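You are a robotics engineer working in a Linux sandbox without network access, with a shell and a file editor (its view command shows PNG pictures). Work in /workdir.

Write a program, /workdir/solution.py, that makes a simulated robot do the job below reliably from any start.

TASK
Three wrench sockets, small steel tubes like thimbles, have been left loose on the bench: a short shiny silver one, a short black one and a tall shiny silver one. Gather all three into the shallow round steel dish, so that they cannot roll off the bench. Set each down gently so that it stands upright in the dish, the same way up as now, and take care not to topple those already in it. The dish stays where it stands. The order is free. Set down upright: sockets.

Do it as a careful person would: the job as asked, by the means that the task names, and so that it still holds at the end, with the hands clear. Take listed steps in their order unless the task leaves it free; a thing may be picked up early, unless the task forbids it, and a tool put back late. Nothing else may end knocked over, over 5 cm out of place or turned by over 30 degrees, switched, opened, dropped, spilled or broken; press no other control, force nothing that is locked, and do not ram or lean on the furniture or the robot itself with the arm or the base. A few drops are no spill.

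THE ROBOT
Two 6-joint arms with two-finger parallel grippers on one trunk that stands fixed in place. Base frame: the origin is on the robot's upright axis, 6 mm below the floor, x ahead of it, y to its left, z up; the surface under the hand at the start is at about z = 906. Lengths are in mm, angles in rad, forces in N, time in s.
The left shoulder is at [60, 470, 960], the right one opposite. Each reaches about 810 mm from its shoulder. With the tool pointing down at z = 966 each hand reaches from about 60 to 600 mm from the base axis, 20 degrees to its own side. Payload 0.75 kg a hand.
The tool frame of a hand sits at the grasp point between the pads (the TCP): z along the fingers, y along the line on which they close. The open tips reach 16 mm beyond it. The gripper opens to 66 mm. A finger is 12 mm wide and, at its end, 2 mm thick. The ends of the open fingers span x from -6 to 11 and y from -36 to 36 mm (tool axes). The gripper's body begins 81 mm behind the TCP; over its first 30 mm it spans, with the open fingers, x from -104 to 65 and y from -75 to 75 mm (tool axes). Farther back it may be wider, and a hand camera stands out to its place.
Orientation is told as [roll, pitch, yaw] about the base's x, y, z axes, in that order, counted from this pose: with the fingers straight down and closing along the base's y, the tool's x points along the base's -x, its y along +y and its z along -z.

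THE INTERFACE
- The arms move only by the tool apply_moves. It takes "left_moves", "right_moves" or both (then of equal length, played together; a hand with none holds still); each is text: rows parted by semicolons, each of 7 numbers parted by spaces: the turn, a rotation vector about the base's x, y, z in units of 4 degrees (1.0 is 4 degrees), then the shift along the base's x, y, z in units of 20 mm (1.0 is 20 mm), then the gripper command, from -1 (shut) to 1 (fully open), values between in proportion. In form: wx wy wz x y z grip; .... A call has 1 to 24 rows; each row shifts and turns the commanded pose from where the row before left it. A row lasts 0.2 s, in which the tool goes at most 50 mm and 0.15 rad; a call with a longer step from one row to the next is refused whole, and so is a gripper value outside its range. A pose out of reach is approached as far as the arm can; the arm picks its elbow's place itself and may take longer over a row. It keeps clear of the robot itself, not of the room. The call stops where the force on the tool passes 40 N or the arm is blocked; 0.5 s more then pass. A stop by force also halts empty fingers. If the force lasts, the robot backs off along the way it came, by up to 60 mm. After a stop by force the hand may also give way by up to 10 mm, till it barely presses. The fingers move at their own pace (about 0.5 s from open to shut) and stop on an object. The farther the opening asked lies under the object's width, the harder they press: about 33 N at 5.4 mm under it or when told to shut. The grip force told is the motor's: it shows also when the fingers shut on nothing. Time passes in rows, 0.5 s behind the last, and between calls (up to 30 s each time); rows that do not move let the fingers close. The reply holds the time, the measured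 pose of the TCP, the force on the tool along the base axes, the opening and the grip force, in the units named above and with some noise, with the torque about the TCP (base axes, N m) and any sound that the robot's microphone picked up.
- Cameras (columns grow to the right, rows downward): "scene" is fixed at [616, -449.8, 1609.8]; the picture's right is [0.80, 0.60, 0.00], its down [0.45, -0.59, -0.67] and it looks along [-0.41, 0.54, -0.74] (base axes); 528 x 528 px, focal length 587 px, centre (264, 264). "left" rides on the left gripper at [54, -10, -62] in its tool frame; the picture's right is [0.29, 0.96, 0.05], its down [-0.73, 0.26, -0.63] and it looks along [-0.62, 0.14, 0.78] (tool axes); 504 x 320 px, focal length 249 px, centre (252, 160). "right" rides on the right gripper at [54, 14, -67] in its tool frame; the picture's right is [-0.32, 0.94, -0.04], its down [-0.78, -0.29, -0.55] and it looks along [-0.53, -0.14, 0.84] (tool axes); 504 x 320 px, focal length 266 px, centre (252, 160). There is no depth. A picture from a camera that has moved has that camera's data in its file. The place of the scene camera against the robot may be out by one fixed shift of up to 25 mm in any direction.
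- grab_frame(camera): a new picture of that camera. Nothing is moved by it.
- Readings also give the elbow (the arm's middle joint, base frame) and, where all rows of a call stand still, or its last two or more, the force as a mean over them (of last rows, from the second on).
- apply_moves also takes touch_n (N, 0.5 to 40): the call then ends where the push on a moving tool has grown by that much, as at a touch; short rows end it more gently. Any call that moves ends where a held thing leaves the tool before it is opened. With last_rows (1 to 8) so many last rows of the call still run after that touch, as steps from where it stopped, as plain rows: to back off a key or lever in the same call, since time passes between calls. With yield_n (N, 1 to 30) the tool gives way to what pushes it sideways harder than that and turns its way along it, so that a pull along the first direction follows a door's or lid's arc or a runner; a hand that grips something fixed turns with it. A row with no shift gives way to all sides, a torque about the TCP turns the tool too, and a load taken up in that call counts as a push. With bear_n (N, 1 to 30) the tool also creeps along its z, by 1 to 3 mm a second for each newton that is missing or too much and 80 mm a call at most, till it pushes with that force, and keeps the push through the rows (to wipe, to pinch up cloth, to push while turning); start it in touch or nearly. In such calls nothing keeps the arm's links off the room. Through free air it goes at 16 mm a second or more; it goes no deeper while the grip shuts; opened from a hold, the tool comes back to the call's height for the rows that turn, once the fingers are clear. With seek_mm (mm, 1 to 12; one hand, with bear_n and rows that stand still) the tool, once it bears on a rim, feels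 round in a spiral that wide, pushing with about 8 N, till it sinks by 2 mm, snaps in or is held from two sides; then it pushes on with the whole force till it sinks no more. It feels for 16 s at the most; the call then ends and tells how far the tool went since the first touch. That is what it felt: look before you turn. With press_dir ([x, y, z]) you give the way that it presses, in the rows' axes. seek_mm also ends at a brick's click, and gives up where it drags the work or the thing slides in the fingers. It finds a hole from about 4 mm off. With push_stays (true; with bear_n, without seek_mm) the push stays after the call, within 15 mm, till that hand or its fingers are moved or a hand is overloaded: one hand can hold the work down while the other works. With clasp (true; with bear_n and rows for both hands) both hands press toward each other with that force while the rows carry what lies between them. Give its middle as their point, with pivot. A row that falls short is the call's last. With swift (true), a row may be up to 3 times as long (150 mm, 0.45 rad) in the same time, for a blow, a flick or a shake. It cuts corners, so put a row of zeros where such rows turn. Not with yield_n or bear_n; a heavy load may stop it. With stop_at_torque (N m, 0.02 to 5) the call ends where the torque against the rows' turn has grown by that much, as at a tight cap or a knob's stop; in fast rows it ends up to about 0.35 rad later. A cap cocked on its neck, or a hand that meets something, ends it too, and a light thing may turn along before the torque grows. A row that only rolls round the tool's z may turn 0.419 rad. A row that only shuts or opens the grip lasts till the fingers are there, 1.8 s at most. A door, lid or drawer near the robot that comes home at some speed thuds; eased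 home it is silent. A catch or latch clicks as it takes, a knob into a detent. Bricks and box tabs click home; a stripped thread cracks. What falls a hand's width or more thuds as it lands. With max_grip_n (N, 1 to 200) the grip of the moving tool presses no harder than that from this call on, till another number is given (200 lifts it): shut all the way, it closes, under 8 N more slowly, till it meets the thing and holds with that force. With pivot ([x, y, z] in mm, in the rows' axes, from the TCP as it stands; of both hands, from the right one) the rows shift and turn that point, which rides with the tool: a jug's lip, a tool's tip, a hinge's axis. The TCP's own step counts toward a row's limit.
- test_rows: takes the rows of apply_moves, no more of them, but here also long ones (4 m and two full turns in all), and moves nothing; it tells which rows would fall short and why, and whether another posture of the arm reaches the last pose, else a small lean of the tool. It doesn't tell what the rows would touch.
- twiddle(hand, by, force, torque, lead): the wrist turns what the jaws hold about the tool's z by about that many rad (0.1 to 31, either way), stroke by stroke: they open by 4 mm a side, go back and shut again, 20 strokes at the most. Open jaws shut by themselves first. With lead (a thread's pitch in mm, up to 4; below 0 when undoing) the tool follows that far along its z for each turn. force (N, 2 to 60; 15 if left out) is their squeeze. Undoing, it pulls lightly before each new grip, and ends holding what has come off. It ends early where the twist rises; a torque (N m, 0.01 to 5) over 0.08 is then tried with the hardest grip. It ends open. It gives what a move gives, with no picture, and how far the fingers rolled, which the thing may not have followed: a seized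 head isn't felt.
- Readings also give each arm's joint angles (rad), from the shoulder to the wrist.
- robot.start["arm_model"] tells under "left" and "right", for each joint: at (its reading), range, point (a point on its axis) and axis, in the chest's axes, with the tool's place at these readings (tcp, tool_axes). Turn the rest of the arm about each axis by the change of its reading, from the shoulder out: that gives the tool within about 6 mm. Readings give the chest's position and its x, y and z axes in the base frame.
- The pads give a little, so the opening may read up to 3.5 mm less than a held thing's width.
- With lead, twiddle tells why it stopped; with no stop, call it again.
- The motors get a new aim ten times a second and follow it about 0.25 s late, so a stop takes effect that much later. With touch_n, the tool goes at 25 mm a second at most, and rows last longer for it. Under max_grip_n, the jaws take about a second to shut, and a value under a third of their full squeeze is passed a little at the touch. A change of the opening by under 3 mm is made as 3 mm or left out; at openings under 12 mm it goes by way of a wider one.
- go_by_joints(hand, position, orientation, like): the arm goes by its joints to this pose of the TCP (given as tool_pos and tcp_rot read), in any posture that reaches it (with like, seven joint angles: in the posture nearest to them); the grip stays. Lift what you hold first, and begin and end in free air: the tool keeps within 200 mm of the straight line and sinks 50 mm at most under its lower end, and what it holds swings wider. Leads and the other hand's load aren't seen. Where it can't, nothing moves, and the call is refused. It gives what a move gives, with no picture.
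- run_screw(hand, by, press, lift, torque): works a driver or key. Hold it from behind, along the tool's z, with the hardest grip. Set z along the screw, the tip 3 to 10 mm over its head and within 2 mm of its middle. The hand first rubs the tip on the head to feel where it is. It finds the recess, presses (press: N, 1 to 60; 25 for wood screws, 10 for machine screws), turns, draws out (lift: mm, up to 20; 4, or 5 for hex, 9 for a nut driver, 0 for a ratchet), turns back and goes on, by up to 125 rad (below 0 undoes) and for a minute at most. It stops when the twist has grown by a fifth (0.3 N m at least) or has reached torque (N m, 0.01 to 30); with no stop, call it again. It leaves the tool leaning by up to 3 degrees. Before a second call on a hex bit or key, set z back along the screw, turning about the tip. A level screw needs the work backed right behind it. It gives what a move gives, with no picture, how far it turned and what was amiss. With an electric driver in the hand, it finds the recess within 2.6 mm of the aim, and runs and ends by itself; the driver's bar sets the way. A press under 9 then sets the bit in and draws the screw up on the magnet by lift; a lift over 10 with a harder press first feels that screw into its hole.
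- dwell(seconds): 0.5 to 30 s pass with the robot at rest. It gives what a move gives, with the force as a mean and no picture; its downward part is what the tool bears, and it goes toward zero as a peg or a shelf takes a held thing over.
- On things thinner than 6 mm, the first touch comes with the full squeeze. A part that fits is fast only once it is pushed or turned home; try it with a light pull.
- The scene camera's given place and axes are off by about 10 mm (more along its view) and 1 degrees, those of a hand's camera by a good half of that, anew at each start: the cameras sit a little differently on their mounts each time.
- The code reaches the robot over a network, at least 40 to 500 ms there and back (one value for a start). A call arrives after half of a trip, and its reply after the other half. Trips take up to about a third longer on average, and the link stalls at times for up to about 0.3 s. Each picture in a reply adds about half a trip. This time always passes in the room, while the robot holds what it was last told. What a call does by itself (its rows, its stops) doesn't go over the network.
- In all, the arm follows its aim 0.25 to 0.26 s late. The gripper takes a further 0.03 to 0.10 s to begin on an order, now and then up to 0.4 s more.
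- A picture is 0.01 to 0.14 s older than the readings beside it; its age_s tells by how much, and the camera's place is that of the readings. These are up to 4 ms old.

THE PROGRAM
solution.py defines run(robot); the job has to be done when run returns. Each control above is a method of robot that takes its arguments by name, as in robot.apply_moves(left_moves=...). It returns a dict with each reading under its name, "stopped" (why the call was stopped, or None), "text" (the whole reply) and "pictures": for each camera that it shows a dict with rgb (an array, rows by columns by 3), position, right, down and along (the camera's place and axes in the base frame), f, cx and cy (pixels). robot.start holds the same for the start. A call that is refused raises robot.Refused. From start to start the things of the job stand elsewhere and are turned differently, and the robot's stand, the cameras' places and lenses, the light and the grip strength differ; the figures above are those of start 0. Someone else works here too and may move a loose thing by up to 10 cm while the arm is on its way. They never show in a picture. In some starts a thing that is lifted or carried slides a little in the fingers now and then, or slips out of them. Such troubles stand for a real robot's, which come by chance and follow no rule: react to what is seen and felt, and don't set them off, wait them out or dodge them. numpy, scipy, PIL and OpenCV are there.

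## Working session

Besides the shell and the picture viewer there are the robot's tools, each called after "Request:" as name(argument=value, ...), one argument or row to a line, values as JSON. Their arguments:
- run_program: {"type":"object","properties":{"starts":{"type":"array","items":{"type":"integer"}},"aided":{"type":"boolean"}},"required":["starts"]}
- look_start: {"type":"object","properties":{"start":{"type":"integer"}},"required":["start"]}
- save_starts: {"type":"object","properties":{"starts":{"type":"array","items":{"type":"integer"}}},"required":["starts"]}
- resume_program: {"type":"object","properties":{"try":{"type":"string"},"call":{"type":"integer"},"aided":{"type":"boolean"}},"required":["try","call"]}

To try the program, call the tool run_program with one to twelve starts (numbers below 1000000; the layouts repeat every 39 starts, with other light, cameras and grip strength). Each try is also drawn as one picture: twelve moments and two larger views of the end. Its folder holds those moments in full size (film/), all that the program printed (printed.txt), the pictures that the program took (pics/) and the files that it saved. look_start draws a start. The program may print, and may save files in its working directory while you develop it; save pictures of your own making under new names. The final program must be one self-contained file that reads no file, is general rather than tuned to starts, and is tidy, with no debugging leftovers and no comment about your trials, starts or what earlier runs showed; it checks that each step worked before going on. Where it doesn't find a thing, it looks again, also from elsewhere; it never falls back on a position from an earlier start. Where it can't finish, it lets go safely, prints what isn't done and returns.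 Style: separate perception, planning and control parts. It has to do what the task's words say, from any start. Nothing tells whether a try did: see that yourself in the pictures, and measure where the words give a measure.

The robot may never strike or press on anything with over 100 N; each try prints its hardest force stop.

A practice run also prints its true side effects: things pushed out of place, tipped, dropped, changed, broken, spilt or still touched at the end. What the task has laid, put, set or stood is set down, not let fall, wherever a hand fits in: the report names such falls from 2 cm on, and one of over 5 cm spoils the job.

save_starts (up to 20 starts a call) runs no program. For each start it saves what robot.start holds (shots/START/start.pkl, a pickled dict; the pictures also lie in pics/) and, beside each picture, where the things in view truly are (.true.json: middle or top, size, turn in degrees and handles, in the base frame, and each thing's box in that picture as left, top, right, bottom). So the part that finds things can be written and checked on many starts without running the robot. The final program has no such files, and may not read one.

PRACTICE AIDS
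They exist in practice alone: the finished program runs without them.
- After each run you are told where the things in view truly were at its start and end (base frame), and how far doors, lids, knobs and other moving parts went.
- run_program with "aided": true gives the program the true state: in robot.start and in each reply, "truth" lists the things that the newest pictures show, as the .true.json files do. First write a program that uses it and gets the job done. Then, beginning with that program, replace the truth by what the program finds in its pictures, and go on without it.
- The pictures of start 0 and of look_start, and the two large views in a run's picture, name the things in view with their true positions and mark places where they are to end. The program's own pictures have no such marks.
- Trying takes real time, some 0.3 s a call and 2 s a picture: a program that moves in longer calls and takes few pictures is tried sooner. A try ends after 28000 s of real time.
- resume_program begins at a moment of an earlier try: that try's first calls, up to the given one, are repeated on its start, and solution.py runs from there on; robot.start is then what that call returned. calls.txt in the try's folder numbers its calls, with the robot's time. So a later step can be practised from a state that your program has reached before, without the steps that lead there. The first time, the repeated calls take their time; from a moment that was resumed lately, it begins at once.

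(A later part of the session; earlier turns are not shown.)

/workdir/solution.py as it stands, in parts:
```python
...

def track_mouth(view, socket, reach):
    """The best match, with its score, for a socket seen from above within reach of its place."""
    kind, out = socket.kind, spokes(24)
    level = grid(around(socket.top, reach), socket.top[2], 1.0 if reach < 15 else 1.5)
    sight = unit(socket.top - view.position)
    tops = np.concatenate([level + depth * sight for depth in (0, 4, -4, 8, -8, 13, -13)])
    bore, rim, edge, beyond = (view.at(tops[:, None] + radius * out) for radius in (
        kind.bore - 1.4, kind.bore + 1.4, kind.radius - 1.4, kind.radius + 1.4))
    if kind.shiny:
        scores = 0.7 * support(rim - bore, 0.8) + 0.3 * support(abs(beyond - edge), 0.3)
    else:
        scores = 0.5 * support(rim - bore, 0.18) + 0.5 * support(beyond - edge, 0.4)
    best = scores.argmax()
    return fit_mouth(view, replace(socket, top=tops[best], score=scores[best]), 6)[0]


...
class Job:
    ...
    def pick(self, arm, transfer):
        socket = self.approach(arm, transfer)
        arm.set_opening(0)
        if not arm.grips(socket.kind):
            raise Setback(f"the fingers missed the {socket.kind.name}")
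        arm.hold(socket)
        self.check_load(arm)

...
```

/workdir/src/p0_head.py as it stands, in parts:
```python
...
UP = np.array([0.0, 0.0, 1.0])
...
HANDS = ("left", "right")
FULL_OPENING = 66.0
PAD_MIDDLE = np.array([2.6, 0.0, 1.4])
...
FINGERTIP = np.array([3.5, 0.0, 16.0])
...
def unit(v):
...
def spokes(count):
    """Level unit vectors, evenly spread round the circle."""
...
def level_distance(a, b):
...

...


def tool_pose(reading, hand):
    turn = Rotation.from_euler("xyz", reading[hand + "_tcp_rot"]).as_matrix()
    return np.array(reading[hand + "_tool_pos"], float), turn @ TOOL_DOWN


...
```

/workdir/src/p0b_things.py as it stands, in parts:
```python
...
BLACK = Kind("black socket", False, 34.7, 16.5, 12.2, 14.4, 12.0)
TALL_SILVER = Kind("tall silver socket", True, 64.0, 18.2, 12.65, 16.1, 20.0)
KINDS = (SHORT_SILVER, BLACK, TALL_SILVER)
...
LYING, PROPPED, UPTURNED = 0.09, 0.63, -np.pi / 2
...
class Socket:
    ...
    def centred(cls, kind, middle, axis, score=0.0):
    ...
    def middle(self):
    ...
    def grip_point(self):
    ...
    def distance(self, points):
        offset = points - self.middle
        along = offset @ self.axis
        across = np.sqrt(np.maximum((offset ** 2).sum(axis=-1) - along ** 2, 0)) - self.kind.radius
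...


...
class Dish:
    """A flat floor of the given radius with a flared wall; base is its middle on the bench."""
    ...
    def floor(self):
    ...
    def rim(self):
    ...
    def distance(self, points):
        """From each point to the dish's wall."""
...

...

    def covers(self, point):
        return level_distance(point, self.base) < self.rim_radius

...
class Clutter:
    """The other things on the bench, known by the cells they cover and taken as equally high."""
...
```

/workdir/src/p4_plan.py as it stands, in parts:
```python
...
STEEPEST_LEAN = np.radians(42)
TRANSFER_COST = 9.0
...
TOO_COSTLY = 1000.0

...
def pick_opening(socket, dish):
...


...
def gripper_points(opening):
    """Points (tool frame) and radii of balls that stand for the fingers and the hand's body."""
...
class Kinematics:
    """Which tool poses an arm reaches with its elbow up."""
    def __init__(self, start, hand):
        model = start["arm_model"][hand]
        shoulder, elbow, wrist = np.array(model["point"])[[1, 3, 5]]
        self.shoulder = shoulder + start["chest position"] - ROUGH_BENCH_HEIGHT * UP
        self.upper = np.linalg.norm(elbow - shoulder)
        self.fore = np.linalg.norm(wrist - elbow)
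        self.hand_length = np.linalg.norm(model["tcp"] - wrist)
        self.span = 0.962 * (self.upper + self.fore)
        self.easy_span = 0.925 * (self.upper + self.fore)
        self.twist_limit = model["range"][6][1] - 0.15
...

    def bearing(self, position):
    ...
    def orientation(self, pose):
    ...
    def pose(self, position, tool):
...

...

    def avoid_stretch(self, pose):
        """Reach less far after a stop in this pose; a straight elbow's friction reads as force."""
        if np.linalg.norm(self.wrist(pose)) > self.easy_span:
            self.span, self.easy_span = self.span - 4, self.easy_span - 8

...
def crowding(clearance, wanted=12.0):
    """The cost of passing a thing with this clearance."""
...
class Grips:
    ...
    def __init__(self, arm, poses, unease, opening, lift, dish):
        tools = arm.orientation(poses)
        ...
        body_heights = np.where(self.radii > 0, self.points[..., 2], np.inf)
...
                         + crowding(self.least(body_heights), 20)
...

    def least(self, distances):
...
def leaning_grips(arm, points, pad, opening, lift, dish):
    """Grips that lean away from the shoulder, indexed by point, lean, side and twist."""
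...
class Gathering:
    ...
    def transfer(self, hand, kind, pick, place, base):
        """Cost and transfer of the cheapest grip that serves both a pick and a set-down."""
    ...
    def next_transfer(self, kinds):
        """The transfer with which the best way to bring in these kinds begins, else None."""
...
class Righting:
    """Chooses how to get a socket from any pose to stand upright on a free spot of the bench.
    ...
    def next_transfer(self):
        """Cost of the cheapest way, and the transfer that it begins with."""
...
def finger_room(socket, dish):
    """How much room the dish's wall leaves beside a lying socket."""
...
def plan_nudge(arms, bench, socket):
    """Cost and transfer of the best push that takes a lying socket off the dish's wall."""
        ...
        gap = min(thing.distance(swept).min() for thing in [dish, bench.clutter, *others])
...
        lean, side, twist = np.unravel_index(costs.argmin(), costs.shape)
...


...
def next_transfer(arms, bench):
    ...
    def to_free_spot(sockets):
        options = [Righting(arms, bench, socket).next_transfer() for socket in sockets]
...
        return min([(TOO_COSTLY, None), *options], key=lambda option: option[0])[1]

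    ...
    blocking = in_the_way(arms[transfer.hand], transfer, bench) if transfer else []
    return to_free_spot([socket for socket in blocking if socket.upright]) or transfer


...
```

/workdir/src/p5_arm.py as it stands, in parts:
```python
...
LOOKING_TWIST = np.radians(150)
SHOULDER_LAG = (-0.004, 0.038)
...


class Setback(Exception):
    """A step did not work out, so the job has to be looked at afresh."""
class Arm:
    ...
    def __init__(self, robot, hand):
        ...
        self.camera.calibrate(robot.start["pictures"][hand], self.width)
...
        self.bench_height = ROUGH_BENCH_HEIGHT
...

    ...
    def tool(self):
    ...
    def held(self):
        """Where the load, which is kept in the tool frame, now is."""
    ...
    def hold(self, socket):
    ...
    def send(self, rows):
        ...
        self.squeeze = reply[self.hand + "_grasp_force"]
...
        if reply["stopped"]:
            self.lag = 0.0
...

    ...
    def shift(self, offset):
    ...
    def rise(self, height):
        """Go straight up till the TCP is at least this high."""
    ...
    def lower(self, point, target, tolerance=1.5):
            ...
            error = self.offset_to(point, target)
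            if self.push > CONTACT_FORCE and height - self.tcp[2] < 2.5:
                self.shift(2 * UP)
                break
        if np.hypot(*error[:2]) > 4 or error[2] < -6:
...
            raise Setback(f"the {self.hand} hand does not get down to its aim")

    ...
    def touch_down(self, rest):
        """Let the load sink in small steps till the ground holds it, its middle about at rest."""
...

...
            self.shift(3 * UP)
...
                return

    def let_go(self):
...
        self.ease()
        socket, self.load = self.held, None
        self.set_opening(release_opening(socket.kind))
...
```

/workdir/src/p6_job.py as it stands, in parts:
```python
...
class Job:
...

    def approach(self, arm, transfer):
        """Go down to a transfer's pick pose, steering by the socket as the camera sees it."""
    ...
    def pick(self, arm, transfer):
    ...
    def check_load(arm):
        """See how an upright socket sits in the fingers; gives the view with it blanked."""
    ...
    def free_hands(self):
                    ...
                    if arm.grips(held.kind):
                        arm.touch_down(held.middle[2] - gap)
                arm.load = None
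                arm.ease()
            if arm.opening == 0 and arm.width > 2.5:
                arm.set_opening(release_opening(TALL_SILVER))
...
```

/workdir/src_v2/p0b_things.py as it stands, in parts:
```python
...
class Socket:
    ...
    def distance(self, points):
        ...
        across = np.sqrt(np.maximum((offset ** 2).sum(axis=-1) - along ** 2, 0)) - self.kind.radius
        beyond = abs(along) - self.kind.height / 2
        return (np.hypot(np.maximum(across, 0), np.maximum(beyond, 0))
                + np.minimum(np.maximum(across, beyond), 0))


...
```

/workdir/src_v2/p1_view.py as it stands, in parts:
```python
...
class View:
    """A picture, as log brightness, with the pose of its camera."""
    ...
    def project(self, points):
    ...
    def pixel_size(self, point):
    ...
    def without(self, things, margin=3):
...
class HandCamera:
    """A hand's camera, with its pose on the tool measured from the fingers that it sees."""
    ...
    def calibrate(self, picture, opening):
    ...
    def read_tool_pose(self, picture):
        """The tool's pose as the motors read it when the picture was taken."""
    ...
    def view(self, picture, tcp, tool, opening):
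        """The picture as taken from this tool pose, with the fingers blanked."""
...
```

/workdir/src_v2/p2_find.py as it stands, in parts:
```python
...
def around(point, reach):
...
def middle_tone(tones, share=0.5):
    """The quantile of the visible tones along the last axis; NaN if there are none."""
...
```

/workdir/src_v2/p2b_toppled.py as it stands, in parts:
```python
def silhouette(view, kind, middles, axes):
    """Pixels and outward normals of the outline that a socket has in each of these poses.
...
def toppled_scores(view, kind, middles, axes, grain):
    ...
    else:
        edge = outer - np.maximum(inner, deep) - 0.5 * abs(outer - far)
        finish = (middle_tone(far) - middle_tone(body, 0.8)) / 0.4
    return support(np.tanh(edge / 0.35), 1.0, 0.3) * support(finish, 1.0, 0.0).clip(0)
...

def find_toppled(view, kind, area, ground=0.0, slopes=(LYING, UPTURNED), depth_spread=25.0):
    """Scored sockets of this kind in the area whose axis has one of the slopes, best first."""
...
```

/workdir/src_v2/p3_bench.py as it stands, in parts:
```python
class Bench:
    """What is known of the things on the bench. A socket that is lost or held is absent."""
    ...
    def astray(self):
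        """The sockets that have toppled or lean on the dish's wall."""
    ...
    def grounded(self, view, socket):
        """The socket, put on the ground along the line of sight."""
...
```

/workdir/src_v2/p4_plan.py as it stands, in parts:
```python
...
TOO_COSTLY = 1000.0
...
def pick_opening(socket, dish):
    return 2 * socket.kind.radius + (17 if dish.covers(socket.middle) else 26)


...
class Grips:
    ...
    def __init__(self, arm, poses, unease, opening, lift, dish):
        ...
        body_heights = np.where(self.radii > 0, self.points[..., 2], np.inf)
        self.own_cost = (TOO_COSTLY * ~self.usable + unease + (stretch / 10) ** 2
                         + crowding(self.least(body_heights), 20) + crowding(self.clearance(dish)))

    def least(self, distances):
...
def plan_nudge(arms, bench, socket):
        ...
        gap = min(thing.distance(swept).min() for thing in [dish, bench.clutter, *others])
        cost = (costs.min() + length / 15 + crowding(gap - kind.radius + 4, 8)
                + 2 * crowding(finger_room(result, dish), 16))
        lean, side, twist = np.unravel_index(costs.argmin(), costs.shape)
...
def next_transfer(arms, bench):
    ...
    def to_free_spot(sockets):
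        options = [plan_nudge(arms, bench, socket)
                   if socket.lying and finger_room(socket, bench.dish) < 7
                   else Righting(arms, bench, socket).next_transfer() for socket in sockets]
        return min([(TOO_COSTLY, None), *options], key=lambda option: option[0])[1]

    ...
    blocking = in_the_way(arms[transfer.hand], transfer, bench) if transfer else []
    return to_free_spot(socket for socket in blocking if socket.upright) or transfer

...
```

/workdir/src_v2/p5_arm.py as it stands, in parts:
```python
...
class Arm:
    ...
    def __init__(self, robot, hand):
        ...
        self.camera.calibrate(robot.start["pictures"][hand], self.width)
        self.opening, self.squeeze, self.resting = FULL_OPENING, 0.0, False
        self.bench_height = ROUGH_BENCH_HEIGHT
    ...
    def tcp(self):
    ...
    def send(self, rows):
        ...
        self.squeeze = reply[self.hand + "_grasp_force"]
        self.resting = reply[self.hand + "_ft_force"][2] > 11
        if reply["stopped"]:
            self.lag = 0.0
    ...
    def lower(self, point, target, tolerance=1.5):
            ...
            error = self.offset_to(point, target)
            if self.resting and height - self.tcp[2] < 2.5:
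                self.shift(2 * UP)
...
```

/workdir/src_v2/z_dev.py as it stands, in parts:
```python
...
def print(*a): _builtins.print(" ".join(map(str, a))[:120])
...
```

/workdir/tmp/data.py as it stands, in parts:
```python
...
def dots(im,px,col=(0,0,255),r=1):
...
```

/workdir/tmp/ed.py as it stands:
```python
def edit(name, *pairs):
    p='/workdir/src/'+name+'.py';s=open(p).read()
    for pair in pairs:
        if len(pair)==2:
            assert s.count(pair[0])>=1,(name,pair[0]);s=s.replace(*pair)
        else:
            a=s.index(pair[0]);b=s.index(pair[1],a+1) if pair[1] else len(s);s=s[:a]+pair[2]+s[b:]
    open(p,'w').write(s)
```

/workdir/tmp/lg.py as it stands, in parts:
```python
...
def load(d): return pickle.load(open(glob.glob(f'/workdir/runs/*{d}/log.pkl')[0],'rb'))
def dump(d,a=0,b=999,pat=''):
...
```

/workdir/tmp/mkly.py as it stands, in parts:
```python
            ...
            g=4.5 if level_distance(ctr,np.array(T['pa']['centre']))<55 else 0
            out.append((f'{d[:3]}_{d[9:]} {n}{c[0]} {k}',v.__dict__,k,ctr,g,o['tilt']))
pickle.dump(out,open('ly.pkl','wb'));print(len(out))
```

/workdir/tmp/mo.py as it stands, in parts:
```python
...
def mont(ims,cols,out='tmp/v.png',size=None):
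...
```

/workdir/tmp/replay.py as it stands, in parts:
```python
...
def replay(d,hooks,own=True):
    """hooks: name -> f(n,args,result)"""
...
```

```bash
cd /workdir && rm -rf src_v2 && cp -r src src_v2 && cd tmp && cat > e1.py <<'E'
from ed import edit
edit('p0b_things',
('''    def covers(self, point):''','''    def clearance(self, points, inside):
        """The same for a hand that comes down inside or outside; below 0 on the wrong side."""
        out = level_distance(points, self.base) - self.rim_radius
        up = points[..., 2] - self.rim[2]
        flare = (self.rim_radius - self.radius) / (self.rim[2] - self.floor[2])
        through = np.maximum(flare * up - out, up)
        return np.where(inside, np.where(through < 0, through - 3.0, self.distance(points)),
                        corner_distance(out, up) - 3.0)

    def covers(self, point):'''),
('''        beyond = abs(along) - self.kind.height / 2
        return (np.hypot(np.maximum(across, 0), np.maximum(beyond, 0))
                + np.minimum(np.maximum(across, beyond), 0))
''','''        return corner_distance(across, abs(along) - self.kind.height / 2)
'''))
edit('p0_head',
('''def tool_pose(''','''def corner_distance(a, b):
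    """Signed distance from a body, given those from two of its faces that meet at right angles."""
    return np.hypot(np.maximum(a, 0), np.maximum(b, 0)) + np.minimum(np.maximum(a, b), 0)


def tool_pose('''))
edit('p4_plan',
('''    return 2 * socket.kind.radius + (17 if dish.covers(socket.middle) else 26)
''','''    tight = level_distance(socket.middle, dish.base) < dish.rim_radius + socket.kind.radius + 25
    return 2 * socket.kind.radius + (17 if tight else 26)
'''),
('''        self.twist_limit = model["range"][6][1] - 0.15
''','''        self.twist_limit = model["range"][6][1] - 0.15
        self.blocked = []
'''),
('''    def avoid_stretch(self, pose):
        """Reach less far after a stop in this pose; a straight elbow's friction reads as force."""
''','''    def doubt(self, pose):
        """The cost of trying a pose like one in which the hand was blocked."""
        return sum(25.0 * (level_distance(pose.position, other.position) < 30)
                   * (abs(pose.twist - other.twist) < 0.3) for other in self.blocked)

    def avoid_stretch(self, pose):
        """Reach less far after a stop in this pose; a straight elbow's friction reads as force."""
'''),
('''        self.own_cost = (TOO_COSTLY * ~self.usable + unease + (stretch / 10) ** 2
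                         + crowding(self.least(body_heights), 20) + crowding(self.clearance(dish)))
''','''        inside = dish.covers(tcps + tools[self.usable] @ FINGERTIP)
        self.own_cost = (TOO_COSTLY * ~self.usable + unease + arm.doubt(poses) + (stretch / 10) ** 2
                         + crowding(self.least(body_heights), 20)
                         + crowding(self.least(dish.clearance(self.points, inside[:, None]))))
'''),
('''        options = [plan_nudge(arms, bench, socket)
                   if socket.lying and finger_room(socket, bench.dish) < 7
                   else Righting(arms, bench, socket).next_transfer() for socket in sockets]
''','''        options = [Righting(arms, bench, socket).next_transfer() for socket in sockets]
        options += [plan_nudge(arms, bench, socket) for socket in sockets
                    if socket.lying and finger_room(socket, bench.dish) < 16]
'''),
('''to_free_spot(socket for socket in blocking if socket.upright)''','''to_free_spot([socket for socket in blocking if socket.upright])'''),
('''        cost = (costs.min() + length / 15 + crowding(gap - kind.radius + 4, 8)
                + 2 * crowding(finger_room(result, dish), 16))''','''        cost = (NUDGE_COST + costs.min() + length / 15 + crowding(gap - kind.radius + 4, 8)
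                + 2 * crowding(finger_room(result, dish), 20))'''),
('''TRANSFER_COST = 9.0
''','''TRANSFER_COST = 9.0
NUDGE_COST = 55.0
'''))
edit('p5_arm',
('''self.opening, self.squeeze, self.resting = FULL_OPENING, 0.0, False''','''self.opening, self.squeeze, self.push = FULL_OPENING, 0.0, 0.0'''),
('''        self.resting = reply[self.hand + "_ft_force"][2] > 11
''','''        self.push = reply[self.hand + "_ft_force"][2]
'''),
('''            if self.resting and height''','''            if self.push > CONTACT_FORCE and height'''),
('''SHOULDER_LAG = (-0.004, 0.038)
''','''SHOULDER_LAG = (-0.004, 0.038)
CONTACT_FORCE = 11.0
'''),
('''        if np.hypot(*error[:2]) > 4 or error[2] < -6:
''','''        if np.hypot(*error[:2]) > 4 or error[2] < -6:
            self.kinematics.blocked.append(self.pose)
'''),
('''    def let_go(self):
        """Ease the push, open the fingers a little and draw them off upward."""
        self.shift(3 * UP)
''','''    def ease(self):
        """Take back the push, so that the hand won't sink when the fingers open."""
        for _ in range(15):
            self.shift(3 * UP)
            if self.push < CONTACT_FORCE - 2:
                return

    def let_go(self):
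        """Open the fingers a little and draw them off upward."""
        self.ease()
'''))
edit('p6_job',
('''                        arm.touch_down(held.middle[2] - gap)
                arm.load = None
''','''                        arm.touch_down(held.middle[2] - gap)
                arm.load = None
                arm.ease()
'''))
E
python3 e1.py && cat > d3.py <<'E'
from lg import *
KN={k.name:k for k in KINDS}
for d,n,c in pickle.load(open('cases.pkl','rb')):
    st=load(d)[0][3];arms={h:Kinematics(st,h) for h in HANDS};b=Bench();b.dish=Dish(*c['dish']);b.clutter=Clutter(c['cl'])
    for k,t,a in c['socks']: b.sockets[KN[k]]=Socket(KN[k],t,a)
    t0=time.time();t=next_transfer(arms,b);arm=arms[t.hand];dt=time.time()-t0
    P,R=gripper_points(t.opening);W=t.pick.position+(P-t.pad)@arm.orientation(t.pick).T
    print(d,n,t.socket.kind.name[:5],t.hand,t.opening,np.degrees([t.pick.twist,t.pick.lean,t.pick.roll]).round(),'clear',(b.dish.clearance(W,False)-R).min().round(1),f'{dt:.1f}s',[(round(Righting(arms,b,s).next_transfer()[0]),round(plan_nudge(arms,b,s)[0]),round(finger_room(s,b.dish))) for s in b.astray()])
E
python3 d3.py; cat pl2.py
```

```text
012_start11 19 short left 49.4 [-165.   38.    0.] clear -5.6 1.9s []
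012_start11 37 short left 49.4 [165.  42.   0.] clear -7.8 1.8s []
012_start11 105 short left 49.4 [165.  42.   0.] clear -7.6 1.8s []
012_start12 134 tall  left 0 [-165.   28.    0.] clear 4.0 4.2s [(101, 61, 7)]
012_start12 157 tall  left 0 [-165.   28.    0.] clear 2.3 4.2s [(107, 62, 6)]
012_start12 186 tall  left 62.4 [  4.   0. -10.] clear 1.1 3.5s [(43, 56, 21)]
012_start14 56 short left 49.4 [140.  20.  -0.] clear 14.9 4.3s [(36, 59, 4)]
012_start14 91 short left 49.4 [-141.   40.    0.] clear 2.3 3.8s [(30, 56, 18)]
012_start14 114 short left 49.4 [145.  20.  -0.] clear 15.3 4.4s [(35, 57, 13)]
from data import *
rng=np.random.default_rng(int(sys.argv[1]));D=np.degrees
for i,st,T in starts():
    if i>=39:break
    arms={h:Kinematics(st,h) for h in HANDS};B=Bench();B.clutter=Clutter(np.array([[900.,0,0]]))
    B.dish=dish=Dish(np.array([*T['pa']['centre'][:2],0.]),T['pa']['size'][0]*.383)
    B.sockets=S={K:Socket(K,np.array([*T[k]['centre'][:2],K.height])) for k,K in KK.items()}
    K=KINDS[rng.integers(3)]
    indish=sys.argv[2]=='d'
    if indish:
        for n,o in enumerate(B.others(K)[:rng.integers(3)]): S[o.kind]=Socket.standing(o.kind,dish.floor+31*spokes(3)[n])
    for _ in range(9999):
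        c=(dish.floor if indish else S[K].base)+np.r_[rng.normal(size=2)*(20 if indish else 50),K.radius]
        s=Socket.centred(K,c,direction(rng.uniform(0,7),LYING))
        if c[0]>310 and (indish or not dish.covers(c)) and all(t.distance(s.hull()).min()>-(2 if t is dish else 0) for t in [dish,*B.others(K)]):break
    S[K]=s;out=f'{i:2d} {K.name[:2]} {c[:2].round()} h{D(np.arctan2(*s.axis[1::-1])):.0f}: ';t0=time.time()
    for n in range(5):
        if not B.astray():break
        t=next_transfer(arms,B);c=finger_room(S[K],dish) if t else 1000
        if c>=1000: out+='NONE';break
        f=lambda p:f'({D(p.twist):.0f} {D(p.lean):.0f} {D(p.roll):.0f})'
        out+=f"{c:.0f} {t.result.kind.name[:2]} {t.hand[0]}{f(t.pick)}>{f(t.place)} {'UP' if t.result.upright else 'ly' if t.opening else 'NUDGE%d'%level_distance(t.result.top,t.socket.top)}{t.result.middle[:2].round()} | ".replace('-0)','0)').replace('.','')
        S[t.result.kind]=t.result
    print(out,f'{time.time()-t0:.0f}s')
```

```bash
cd /workdir/tmp && cat > d4.py <<'E'
from lg import *
KN={k.name:k for k in KINDS}
for d,n,c in pickle.load(open('cases.pkl','rb'))[1:3]:
    st=load(d)[0][3];arm=Kinematics(st,'left');dish=Dish(*c['dish'])
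    s=[Socket(KN[k],t,a) for k,t,a in c['socks'] if 'short' in k][0]
    for op,up in ((49.4,0),(58.4,0),(49.4,5)):
        g=leaning_grips(arm,s.grip_point[None]+up*UP,PAD_MIDDLE,op,25,dish)
        cl=g.least(dish.clearance(g.points,False))[0]
        print(n,op,up);print(np.where(np.isfinite(cl),cl,-99)[2:,:,:5].reshape(4,-1).round().astype(int))
E
python3 d4.py
```

```text
37 49.4 0
[[-99 -99 -99 -99 -99 -99 -99 -99 -99 -99]
 [-99 -99 -99 -99 -99 -99 -99 -99 -99 -99]
 [ -8 -99 -99 -99 -99  -6 -99 -99 -99 -99]
 [ -8  -9 -99 -99 -99 -14 -14 -99 -99 -99]]
37 58.4 0
[[-99 -99 -99 -99 -99 -99 -99 -99 -99 -99]
 [-99 -99 -99 -99 -99 -99 -99 -99 -99 -99]
 [-11 -99 -99 -99 -99  -6 -99 -99 -99 -99]
 [-11 -13 -99 -99 -99 -14 -14 -99 -99 -99]]
37 49.4 5
[[-99 -99 -99 -99 -99 -99 -99 -99 -99 -99]
 [-99 -99 -99 -99 -99 -99 -99 -99 -99 -99]
 [-99 -99 -99 -99 -99 -99 -99 -99 -99 -99]
 [ -8  -9 -99 -99 -99  -9  -9 -99 -99 -99]]
105 49.4 0
[[-99 -99 -99 -99 -99 -99 -99 -99 -99 -99]
 [-99 -99 -99 -99 -99 -99 -99 -99 -99 -99]
 [-99 -99 -99 -99 -99 -99 -99 -99 -99 -99]
 [ -8  -8 -99 -99 -99 -14 -14 -99 -99 -99]]
105 58.4 0
[[-99 -99 -99 -99 -99 -99 -99 -99 -99 -99]
 [-99 -99 -99 -99 -99 -99 -99 -99 -99 -99]
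 [-99 -99 -99 -99 -99 -99 -99 -99 -99 -99]
 [ -9 -12 -99 -99 -99 -14 -14 -99 -99 -99]]
105 49.4 5
[[-99 -99 -99 -99 -99 -99 -99 -99 -99 -99]
 [-99 -99 -99 -99 -99 -99 -99 -99 -99 -99]
 [-99 -99 -99 -99 -99 -99 -99 -99 -99 -99]
 [ -6  -8 -99 -99 -99  -9  -9 -99 -99 -99]]
```

```bash
cd /workdir/tmp && python3 mkly.py $(ls ../runs | grep -E "^(00[5-9]|01[0-2])_" | grep -v 011_start2) 2>&1 | tail -2; ls -la ly.pkl; cat > d5.py <<'E'
from lg import *
# load tracking over all check_load views: how far loads slide
import re
out=[]
for d in sorted(os.listdir('../runs')):
    if int(d[:3])<8 or not os.path.exists(f'../runs/{d}/log.pkl'):continue
    from replay import replay
    L=load(d)
    def tm(n,a,x):
        if 'check_load' in L[n][1]:
            v=a[0];out.append((d,n,L[n][1].split('>')[-3],{k:y for k,y in v.__dict__.items() if k!='rgb'}|{'tone':v.tone.astype(np.float16)},a[1].kind.name,a[1].top,a[1].axis))
    src=open(f'../runs/{d}/solution.py').read()
    if 'def track_mouth' not in src: continue
    try: replay(d,{'track_mouth':tm})
    except Exception as e: print(d,repr(e))
pickle.dump(out,open('loads.pkl','wb'));print(len(out))
E
timeout 550 python3 d5.py
```

```text
                               ~~^^^^^^^^^
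IndexError: only integers, slices (`:`), ellipsis (`...`), numpy.newaxis (`None`) and integer or boolean arrays are valid indices
-rw-r--r-- 1 agent agent 25975815 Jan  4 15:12 ly.pkl
```

```bash
cd /workdir/tmp && ls ../runs | tr '\n' ' '; ls ../runs/012_start2; ls -la loads.pkl; python3 mkly.py $(ls ../runs | grep -E "^(00[5-9]|01[0-2])_" | grep -v 011_start2) 2>&1 | tail -8
```

```text
002_start0 003_start1 003_start15 003_start2 003_start9 005_start13 005_start14 005_start2 005_start4 005_start5 005_start7 006_start0 006_start2 007_start1 007_start10 007_start11 007_start12 007_start15 007_start3 007_start4 007_start5 007_start6 007_start7 007_start8 007_start9 008_start10 008_start13 008_start14 008_start15 008_start16 008_start17 008_start18 008_start19 008_start3 008_start8 009_start40 009_start42 009_start45 009_start49 009_start50 009_start51 009_start55 009_start56 010_start0 010_start1 010_start2 010_start4 011_start1 011_start2 011_start3 011_start5 011_start6 011_start7 011_start8 011_start9 012_start10 012_start11 012_start12 012_start13 012_start14 012_start15 012_start16 012_start2 calls.txt
film
film.png
log.pkl
pics
printed.txt
solution.py
Traceback (most recent call last):
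  File "/workdir/tmp/mkly.py", line 5, in <module>
    L=load(d);st=L[0][3];T0=tr(st['truth']);bz=T0['24']['centre'][2]-32
                               ~~^^^^^^^^^
IndexError: only integers, slices (`:`), ellipsis (`...`), numpy.newaxis (`None`) and integer or boolean arrays are valid indicesls: cannot access 'loads.pkl': No such file or directory
```

```bash
cd /workdir/tmp && cat > e2.py <<'E'
from ed import edit
edit('p2_find',
('''def track_mouth(view, socket, reach):
    """The best match, with its score, for a socket seen from above within reach of its place."""
''','''def track_mouth(view, socket, reach, deepest=12):
    """The best match, with its score, for a socket seen from above within reach of its place."""
'''),
('''for depth in (0, 4, -4, 8, -8, 13, -13)])''','''for depth in range(-12, deepest + 1, 4)])'''))
E
python3 e2.py; cat > d5.py <<'E'
from lg import *
for d in sorted(os.listdir('../runs')):
    if int(d[:3])<7:continue
    L=load(d);st=L[0][3]
    if not isinstance(st,dict): continue
    cams={}
    for h in HANDS:
        cams[h]=HandCamera(st['pictures'][h],*tool_pose(st,h));cams[h].calibrate(st['pictures'][h],66)
    W={};line=[];load_=None
    for n,(name,stk,kw,r) in enumerate(L):
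        for h in HANDS: W[h]=r.get(h+'_gripper_width',W.get(h))
        if name!='grab_frame' or 'check_load' not in stk:continue
        c=kw['camera'];p=r['pictures'][c];tcp,tool=cams[c].read_tool_pose(p);v=cams[c].view(p,tcp,tool,W[c])
        if 'pick' in stk:
            top=tcp+tool@PAD_MIDDLE
            s=max((track_mouth(v,Socket(k,top+k.grip_depth*UP),8) for k in ([TALL_SILVER] if W[c]>32.6 else KINDS[:2])),key=lambda s:s.score)
            load_=(s.kind,(s.top-tcp)@tool,UP@tool) if s.score>0.6 else None
            continue
        if not load_:continue
        e=Socket(load_[0],tcp+tool@load_[1],tool@load_[2]);s=track_mouth(v,e,8,36);dz=s.top-e.top
        if s.score<0.7 or np.linalg.norm(dz)>3: line.append(f'{n}:{e.kind.name[:2]} {s.score:.2f} {dz.round().astype(int)}')
    if line: print(d,' | '.join(line))
E
timeout 550 python3 d5.py
```

```text
007_start10 199:bl 0.68 [0 0 0] | 202:bl 0.69 [0 0 0] | 204:bl 0.69 [0 0 0]
007_start15 37:bl 0.58 [0 0 0] | 40:bl 0.63 [0 0 0]
007_start3 80:bl 0.83 [ -7   0 -13]
007_start4 128:sh 0.74 [1 1 6] | 131:sh 0.77 [1 1 5]
007_start5 30:bl 0.69 [0 0 0] | 34:bl 0.66 [-1  0  0] | 37:bl 0.68 [-1  0  0]
007_start6 63:bl 0.63 [0 0 0] | 103:ta 0.75 [0 1 6]
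007_start8 36:sh 0.71 [ 2  2 10] | 137:bl 0.62 [0 0 0]
007_start9 32:sh 0.69 [0 0 0]
008_start13 69:bl 0.68 [0 0 0] | 113:ta 0.69 [0 0 0] | 161:sh 0.66 [0 0 0] | 165:sh 0.69 [ 0  0 -2] | 167:sh 0.67 [0 0 0]
008_start14 70:bl 0.64 [0 0 0] | 74:bl 0.64 [0 0 0] | 79:bl 0.60 [0 0 0] | 113:ta 0.66 [0 0 0] | 117:ta 0.64 [0 2 5] | 121:ta 0.67 [0 2 5] | 156:sh 0.69 [0 2 6]
008_start15 26:sh 0.67 [0 0 0] | 30:sh 0.64 [0 0 0] | 35:sh 0.65 [0 0 0] | 71:sh 0.53 [  6  13 -31]
008_start16 59:ta 0.68 [0 0 0] | 63:ta 0.67 [0 0 0] | 66:ta 0.68 [0 0 0]
008_start17 33:sh 0.70 [0 0 0] | 37:sh 0.68 [0 0 0] | 75:bl 0.69 [0 0 0] | 120:ta 0.65 [0 0 0] | 124:ta 0.70 [ 2 -3  9] | 127:ta 0.69 [0 0 0]
008_start18 63:bl 0.62 [0 0 0] | 67:bl 0.62 [0 0 0] | 71:bl 0.61 [0 0 0]
008_start19 44:bl 0.68 [0 0 0] | 47:bl 0.65 [0 0 0] | 49:bl 0.65 [0 0 0] | 164:sh 0.67 [0 0 0] | 168:sh 0.66 [0 0 0] | 172:sh 0.67 [0 0 0]
008_start8 77:bl 0.61 [0 0 0] | 81:bl 0.58 [0 0 0] | 85:bl 0.47 [0 0 0]
009_start42 45:bl 0.63 [0 0 0]
009_start45 45:bl 0.66 [0 0 0]
009_start49 52:ta 0.68 [0 0 0]
009_start55 55:ta 0.65 [0 0 0]
010_start0 24:sh 0.71 [ 0  0 -5] | 226:ta 0.70 [-1 -1  0]
010_start1 248:ta 0.64 [0 0 0]
010_start2 234:ta 0.67 [0 0 0] | 238:ta 0.67 [-1  0  7] | 241:ta 0.71 [-1  1  7]
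010_start4 30:bl 0.68 [0 0 0] | 34:bl 0.69 [0 0 0] | 39:bl 0.69 [0 0 0] | 74:ta 0.65 [0 0 0] | 121:ta 0.60 [0 0 0]
011_start1 189:ta 0.68 [ 0  0 -8] | 193:ta 0.70 [ 0  0 -8] | 195:ta 0.70 [ 0  0 -8]
011_start2 111:ta 0.83 [ -4  -3 -10]
011_start5 151:ta 0.67 [0 0 0]
011_start7 24:sh 0.66 [1 0 8] | 72:ta 0.69 [0 0 0]
012_start10 143:ta 0.65 [0 0 0] | 191:bl 0.69 [0 0 0]
012_start11 294:ta 0.68 [0 0 0] | 298:ta 0.66 [0 0 0] | 301:ta 0.65 [1 1 8]
012_start12 25:sh 0.67 [0 0 4] | 29:sh 0.70 [ 0  0 -4] | 32:sh 0.69 [ 0  0 -4] | 77:sh 0.68 [0 0 0] | 81:sh 0.68 [0 0 0]
012_start13 29:bl 0.66 [0 0 0] | 32:bl 0.63 [0 0 0] | 69:ta 0.65 [0 0 0]
012_start14 217:sh 0.63 [0 0 0] | 221:sh 0.65 [1 2 6] | 225:sh 0.66 [0 0 0] | 262:ta 0.63 [-1 -2 -4] | 266:ta 0.64 [0 0 0]
012_start15 40:sh 0.70 [0 0 3] | 156:ta 0.78 [  0   0 -25] | 161:ta 0.77 [  0   0 -24] | 219:ta 0.63 [0 0 0] | 256:ta 0.66 [0 0 0] | 265:ta 0.69 [0 0 0]
012_start2 38:bl 0.63 [0 0 0] | 121:ta 0.70 [0 0 0]
```

```bash
cd /workdir/tmp && cat > d6.py <<'E'
from lg import *
want={'007_start8':[36],'008_start17':[124],'012_start11':[301],'008_start15':[71],'011_start1':[189],'007_start3':[80],'011_start2':[111],'012_start15':[156],'008_start8':[85],'007_start4':[128],'012_start12':[25,29],'010_start0':[24],'011_start7':[24]}
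ims=[];keep=[]
for d in want:
    L=load(d);st=L[0][3];cams={}
    for h in HANDS:
        cams[h]=HandCamera(st['pictures'][h],*tool_pose(st,h));cams[h].calibrate(st['pictures'][h],66)
    W={};load_=None
    for n,(name,stk,kw,r) in enumerate(L[:max(want[d])+1]):
        for h in HANDS: W[h]=r.get(h+'_gripper_width',W.get(h))
        if name!='grab_frame' or 'check_load' not in stk or n<min(want[d])-25:continue
        c=kw['camera'];p=r['pictures'][c];tcp,tool=cams[c].read_tool_pose(p);v=cams[c].view(p,tcp,tool,W[c])
        if 'pick' in stk:
            top=tcp+tool@PAD_MIDDLE
            s=max((track_mouth(v,Socket(k,top+k.grip_depth*UP),8) for k in ([TALL_SILVER] if W[c]>32.6 else KINDS[:2])),key=lambda s:s.score)
            load_=(s.kind,(s.top-tcp)@tool,UP@tool);continue
        if n not in want[d]:continue
        e=Socket(load_[0],tcp+tool@load_[1],tool@load_[2]);s=track_mouth(v,e,8,36)
        im=v.rgb[:,:,::-1].copy();dots(im,v.project(e.top+e.kind.bore*spokes(24)),(0,255,0));dots(im,v.project(s.top+e.kind.bore*spokes(24)))
        im=im[0:260,110:390].copy();cv2.putText(im,f'{d} {n} {s.top[2]-e.top[2]:.0f}',(3,14),0,0.5,(0,255,255),1);ims.append(im)
mont(ims,5,'v.png')
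E
python3 d6.py
```

```text
(no output)
```

View /workdir/tmp/v.png

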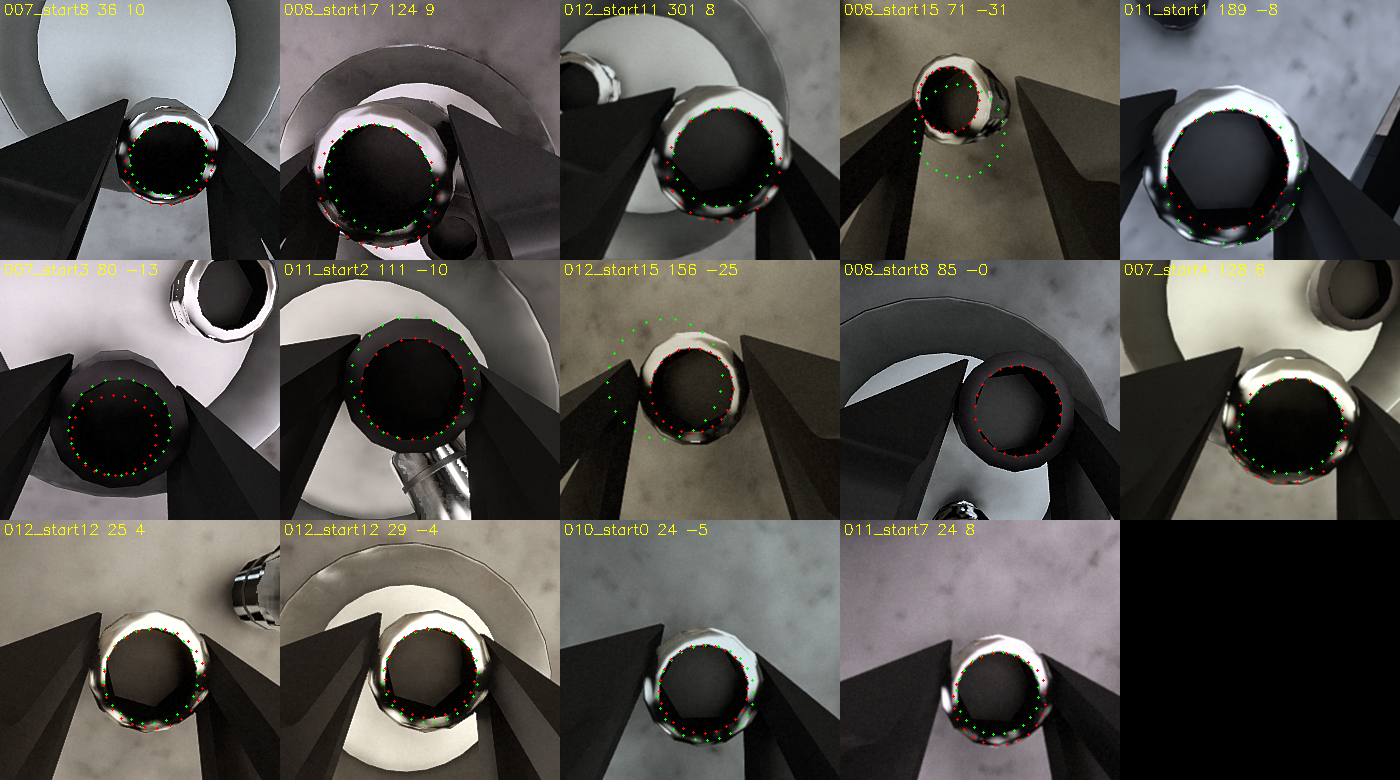

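```bash
cd /workdir/tmp && cat > e3.py <<'E'
from ed import edit
edit('p2_find',
('''def track_mouth(view, socket, reach, deepest=12):''','''def track_mouth(view, socket, reach, depths=range(-12, 13, 4)):'''),
('''for depth in range(-12, deepest + 1, 4)])''','''for depth in depths])'''),
('''def dish_outline(''','''def track_load(view, socket):
    """A held socket as it sits in the fingers: much as before, unless it has clearly slid."""
    if unit(view.position - socket.top) @ socket.axis < 0.7:
        return socket
    still = track_mouth(view, socket, 3, [0])
    slid = track_mouth(view, socket, 10, range(0, 37, 4))
    seen = slid if slid.score > still.score + 0.2 else still
    return seen if seen.score > 0.5 else socket


def dish_outline('''))
edit('p6_job',
('''        if unit(view.position - arm.held.top)''','''        return view.without([arm.held])''','''        arm.hold(track_load(view, arm.held))
'''),
('See how an upright socket sits in the fingers','See how the socket sits in the fingers'))
E
python3 e3.py; sed -i 's/s=track_mouth(v,e,8,36)/s=track_load(v,e)/; s/if s.score<0.7 or np/if np/; s/max((track_mouth(v,Socket(k,top+k.grip_depth\*UP),8)/max((track_mouth(v,Socket(k,top+k.grip_depth*UP),6,[0])/' d5.py; (timeout 550 python3 d5.py > d5.txt &) ; cat > d7.py <<'E'
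from replay import *
for d in sys.argv[1:]:
    L=load(d);line=[]
    def t(n,a,x):
        if x is not None and a[1].upright and 'approach' in L[n][1]:
            line.append(('\n  '+a[1].kind.name[:2] if a[2]>20 else '')+f' {x.top[2]-a[1].top[2]:.1f}')
    replay(d,{'track':t});print(d,''.join(line).replace('\n ',' |'))
E
timeout 500 python3 d7.py 012_start2 012_start10 012_start12 012_start13 012_start14 012_start16 2>&1; sleep 20; cat d5.txt
```

```text
012_start2  | bl 11.5 -0.1 -0.1 -0.2 -0.6 | sh 2.3 0.3 | sh 0.0 0.2 -0.2 -0.2 -1.5 | ta 1.0 0.8 -0.3 -0.3 -1.6
012_start10  | sh 8.6 1.1 -0.9 -0.4 -2.2 | sh 8.1 -0.3 -0.3 -0.2 -1.8 | ta 1.8 0.0 -0.5 -0.1 -1.9 | bl -0.8 0.7 1.0 0.5 -0.1 | bl -2.3 -0.7 0.1 0.4 -0.8
012_start12  | sh 16.6 -0.7 0.3 -0.0 -0.4 | bl 6.9 0.2 0.7 0.3 -0.0 | ta -2.5 -0.3 0.5 -0.7 -1.4 | ta 2.2 0.7 0.1 -0.4 -1.5
012_start13  | sh 8.1 -0.1 0.7 -0.2 -1.9 | ta 0.6 0.2 0.7 -0.0 -2.5 | bl -7.6 0.3 0.9 -0.1 -0.2 | bl -6.2 -1.5 0.3 -0.3 -0.3 | sh -3.3 0.5 0.8 -0.1 -0.8 | bl 3.8 -1.6 0.0 -0.9 0.3 | sh 3.6 1.1 -0.1 -0.2 -1.1
012_start14  | sh 10.4 0.4 | sh -0.3 -0.1 -0.7 -0.4 -1.6 | sh 4.3 0.2 -0.3 -0.5 -1.4 | ta 4.4 -0.8 -0.6 -0.3 -1.6 | bl -4.1 0.2 0.2 0.2 -0.4 | bl -5.0 0.3 0.0 -0.5 -0.4
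012_start16  | sh 0.8 1.4 0.4 -0.1 -0.6 | sh 1.2 0.6 0.0 -0.3 -0.8 | bl -0.8 -0.3 0.3 0.5 -0.6 | ta 1.1 1.1 -0.1 0.3 -1.1
007_start4 131:sh 0.77 [1 2 6]
007_start6 103:ta 0.71 [-1 -1 -3] | 150:sh 0.71 [0 0 3]
008_start15 71:sh 0.77 [  6  14 -32]
008_start19 168:sh 0.64 [-1  0 -3] | 172:sh 0.63 [-1  0 -4]
010_start2 234:ta 0.64 [0 0 4] | 241:ta 0.65 [0 0 4]
012_start12 25:sh 0.67 [0 0 4] | 29:sh 0.65 [ 0  0 -3] | 32:sh 0.68 [ 0  0 -3]
012_start15 40:sh 0.70 [0 0 3] | 156:ta 0.77 [  0   0 -24] | 161:ta 0.77 [  0   0 -24]
```

```bash
cd /workdir/tmp && cat > e4.py <<'E'
from ed import edit
edit('p6_job',
('''    def carry(self, arm, transfer):
        bench = self.bench
        arm.rise(transfer.pick.position[2] + 30)
        self.check_load(arm)
''','''    def lift(self, arm):
        gripped = arm.load
        arm.rise(arm.tcp[2] + 28)
        self.check_load(arm)
        if np.linalg.norm(arm.load.top - gripped.top) > gripped.kind.grip_depth:
            raise Setback(f"the {gripped.kind.name} has slid to the fingertips")

    def carry(self, arm, transfer):
        bench = self.bench
'''),
('''        try:
            self.carry(arm, transfer)
''','''        try:
            self.lift(arm)
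            self.carry(arm, transfer)
'''))
E
python3 e4.py; cat > d8.py <<'E'
from replay import *
# collect all find_toppled calls made in searches
out=[]
for d in sys.argv[1:]:
    L=load(d)
    def ft(n,a,x):
        if a[1].name.startswith('black') and 'search' in L[n][1]: out.append((f'{d[:3]}_{d[9:]} {n}',a[0].__dict__,*a[2:]))
    try: replay(d,{'find_toppled':ft})
    except Exception as e: print(d,repr(e))
pickle.dump(out,open('bk.pkl','wb'));print(len(out))
E
python3 d8.py 012_start15 012_start13; python3 mkly.py $(ls ../runs | grep -E "^(00[7-9]|01[0-2])_" | grep -v 011_start2) 2>&1 | tail -2
cat > d9.py <<'E'
from lg import *
import data
src=open('../src/p2b_toppled.py').read()
B=pickle.load(open('bk.pkl','rb'));Y=[y for y in pickle.load(open('ly.pkl','rb')) if y[2]=='22']
for gain,fin in ((1,0.4),(2,0.25),(3,0.2)):
    exec(src.replace('edge = outer - np.maximum(inner, deep) - 0.5 * abs(outer - far)',f'edge = {gain}*(outer - np.maximum(inner, deep) - 0.5 * abs(outer - far))').replace('middle_tone(body, 0.8)) / 0.4',f'middle_tone(body, 0.8)) / {fin}'),data.__dict__)
    line=[]
    for tag,vd,*a in B:
        v=View.__new__(View);v.__dict__=vd;F=data.find_toppled(v,BLACK,*a)
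        line.append(f"{tag[4:]}: "+(f'{F[0].score:.2f} {F[0].middle[:2].round().astype(int)} {np.degrees(F[0].slope):.0f}' if F else '-'))
    print(gain,' | '.join(line));line=[]
    for tag,vd,k,ctr,g,tilt in Y:
        v=View.__new__(View);v.__dict__=vd;F=data.find_toppled(v,BLACK,around(ctr,200 if tag.split()[1][-1]=='s' else 45),g,[LYING,UPTURNED,PROPPED,-PROPPED])
        if not F: line.append('-');continue
        alt=[s for s in F if s.axis@F[0].axis<0.8]
        line.append(f"{tag.split()[1][-1]}{F[0].score:.2f}/{alt[0].score if alt else 0:.2f}"+('' if abs(90-np.degrees(F[0].slope)-tilt)<7 else 'W'))
    print('   ',' '.join(line))
E
python3 d9.py
```

```text
14
186
1 15 308: - | 15 310: 0.57 [ 662 -205] 5 | 15 312: - | 15 315: - | 15 317: - | 15 319: - | 15 321: - | 15 324: - | 15 326: - | 15 328: 0.52 [ 568 -197] -90 | 15 330: - | 15 332: - | 13 145: 0.89 [411 -21] 5 | 13 147: 0.88 [411 -23] 5
    s0.92/0.80 r0.70/0.55 s0.92/0.76 r0.77/0.56 r0.70/0.53 s0.84/0.78 l0.96/0.66 l0.96/0.66 l0.93/0.55 s0.85/0.82 l0.93/0.61 l0.95/0.62 l0.96/0.52 s0.96/0.89 r0.80/0.71 r0.91/0.73 r0.86/0.63 s0.98/0.98 l0.98/0.63 l0.92/0.63 l0.89/0.54 s0.82/0.76 l0.95/0.68 l0.94/0.64 l0.80/0.72 l0.92/0.60 s0.97/0.88 r0.93/0.66 r0.91/0.64 r0.89/0.58 l0.66/0.63 r0.93/0.66 r0.80/0.54 r0.74/0.56 l0.72/0.62 l0.82/0.67 l0.83/0.65 r0.94/0.71 r0.85/0.67 l0.88/0.57 l0.85/0.64 r0.92/0.63 r0.86/0.59 - - - -
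2 15 308: 0.56 [ 566 -202] -90 | 15 310: 0.68 [ 662 -208] 5 | 15 312: - | 15 315: - | 15 317: - | 15 319: - | 15 321: - | 15 324: 0.57 [ 255 -338] 5 | 15 326: 0.60 [ 609 -310] -90 | 15 328: 0.62 [ 275 -182] 5 | 15 330: 0.65 [ 566 -195] 52 | 15 332: 0.55 [280 -83] 5 | 13 145: 0.96 [411 -20] 5 | 13 147: 0.96 [412 -22] 5
    s0.98/0.94 r0.81/0.65 s0.98/0.91 r0.90/0.67 r0.82/0.66 s0.92/0.90 l0.99/0.70 l0.99/0.71 l0.99/0.68 s0.90/0.89 l1.00/0.66 l0.99/0.67 l0.99/0.60 s0.99/0.92 r0.90/0.82 r0.99/0.78 r0.97/0.67 s1.00/1.00 l0.99/0.68 l0.97/0.61 l0.90/0.60 s0.91/0.74 l1.00/0.81 l1.00/0.80 l0.94/0.81 l0.99/0.70 s1.00/0.92 r0.99/0.73 r0.99/0.75 r0.98/0.70 l0.72/0.68 r0.99/0.75 r0.99/0.69 r0.97/0.71 l0.81/0.72 l0.95/0.77 l0.95/0.78 r0.99/0.81 r0.94/0.77 l0.95/0.67 l0.96/0.71 r0.99/0.80 r0.97/0.74 r0.53/0.52W - r0.69/0.62W r0.65/0.61W
3 15 308: 0.66 [ 566 -202] -90 | 15 310: 0.72 [ 663 -207] 5 | 15 312: 0.58 [ 658 -186] 5 | 15 315: - | 15 317: - | 15 319: - | 15 321: - | 15 324: 0.55 [ 258 -340] 5 | 15 326: 0.63 [ 609 -309] -90 | 15 328: 0.68 [ 274 -181] 5 | 15 330: 0.71 [ 566 -195] 55 | 15 332: 0.62 [277 -84] 5 | 13 145: 0.99 [411 -20] 5 | 13 147: 0.99 [412 -22] 5
    s0.99/0.98 r0.86/0.72 s1.00/0.96 r0.95/0.76 r0.86/0.71 s0.92/0.90 l1.00/0.72 l1.00/0.73 l1.00/0.68 s0.92/0.91 l1.00/0.70 l1.00/0.68 l0.99/0.64 s1.00/0.95 r0.91/0.85 r1.00/0.81 r0.99/0.70 s1.00/1.00W l1.00/0.69 l0.98/0.65 l0.90/0.62 s0.94/0.82 l1.00/0.84 l1.00/0.86 l0.97/0.85 l1.00/0.73 s1.00/0.93 r1.00/0.77 r1.00/0.77 r0.99/0.75 l0.75/0.70 r1.00/0.79 r1.00/0.74 r0.99/0.74 l0.84/0.77 l0.98/0.81 l0.98/0.82 r1.00/0.85 r0.95/0.81 l0.97/0.71 l0.99/0.74 r1.00/0.86 r0.99/0.81 r0.65/0.59 r0.55/0.55W r0.74/0.69W r0.71/0.65W
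```

```bash
cd /workdir/tmp && cat > e5.py <<'E'
from ed import edit
edit('p2b_toppled',
('''        edge = outer - np.maximum(inner, deep) - 0.5 * abs(outer - far)
        finish = (middle_tone(far) - middle_tone(body, 0.8)) / 0.4''','''        edge = 2 * (outer - np.maximum(inner, deep)) - abs(outer - far)
        finish = (middle_tone(far) - middle_tone(body, 0.8)) / 0.25'''))
edit('p3_bench',
('''        slopes = [LYING, UPTURNED] + [PROPPED, -PROPPED] * bool(self.dish.distance(near) < 45)
        found = [standing] if standing else find_toppled(view, kind, around(near, 50), ground, slopes)
        return self.grounded(view, found[0]) if found else None
''','''        if standing:
            return self.grounded(view, standing)
        slopes = [LYING, UPTURNED]
        if level_distance(near, self.dish.base) < self.dish.radius + kind.height - kind.radius:
            slopes += [PROPPED, -PROPPED]
        found = find_toppled(view, kind, around(near, 50), ground, slopes)
        return self.grounded(view, found[0]) if found else None
'''))
E
python3 e5.py; cat > d10.py <<'E'
from lg import *
B=pickle.load(open('bk.pkl','rb'));Y=[y for y in pickle.load(open('ly.pkl','rb')) if y[2]=='22'][-4:]
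items=[(t,vd,np.array([567,-202,17.]),0) for t,vd,*a in B if t.split()[1] in ('308','312','326','330')]+[(t+f' t{tl}',vd,c,g) for t,vd,k,c,g,tl in Y]
ims=[]
for tag,vd,ctr,g in items:
    v=View.__new__(View);v.__dict__=vd;F=find_toppled(v,BLACK,around(ctr,45),g)
    b=F[0] if F else Socket.centred(BLACK,ctr,-UP+1e-6)
    print(tag,[(round(s.score,2),round(np.degrees(s.slope))) for s in F[:3]])
    c=v.project(b.middle);h=34/v.pixel_size(b.middle);Z=120/h
    M=np.array([[Z,0,120-Z*c[0]],[0,Z,120-Z*c[1]]]);im=cv2.warpAffine(v.rgb[:,:,::-1].copy(),M,(240,240));im=np.clip(im*1.6,0,255).astype(np.uint8)
    dots(im,(silhouette(v,BLACK,b.middle[None],b.axis)[0]-c)*Z+120);cv2.putText(im,tag,(2,10),0,0.38,(0,255,255),1);ims.append(im)
mont(ims,4,'v.png')
E
python3 d10.py
```

```text
012_15 308 [(np.float64(0.57), -90), (np.float64(0.56), -90)]
012_15 312 []
012_15 326 [(np.float64(0.5), 5), (np.float64(0.5), 5)]
012_15 330 [(np.float64(0.57), -90)]
012_15 308r 22 t180 [(np.float64(0.5), -90)]
012_15 312r 22 t180 []
012_15 326r 22 t180 [(np.float64(0.54), 5), (np.float64(0.54), 5)]
012_15 330r 22 t180 [(np.float64(0.61), -90), (np.float64(0.61), -90)]
```

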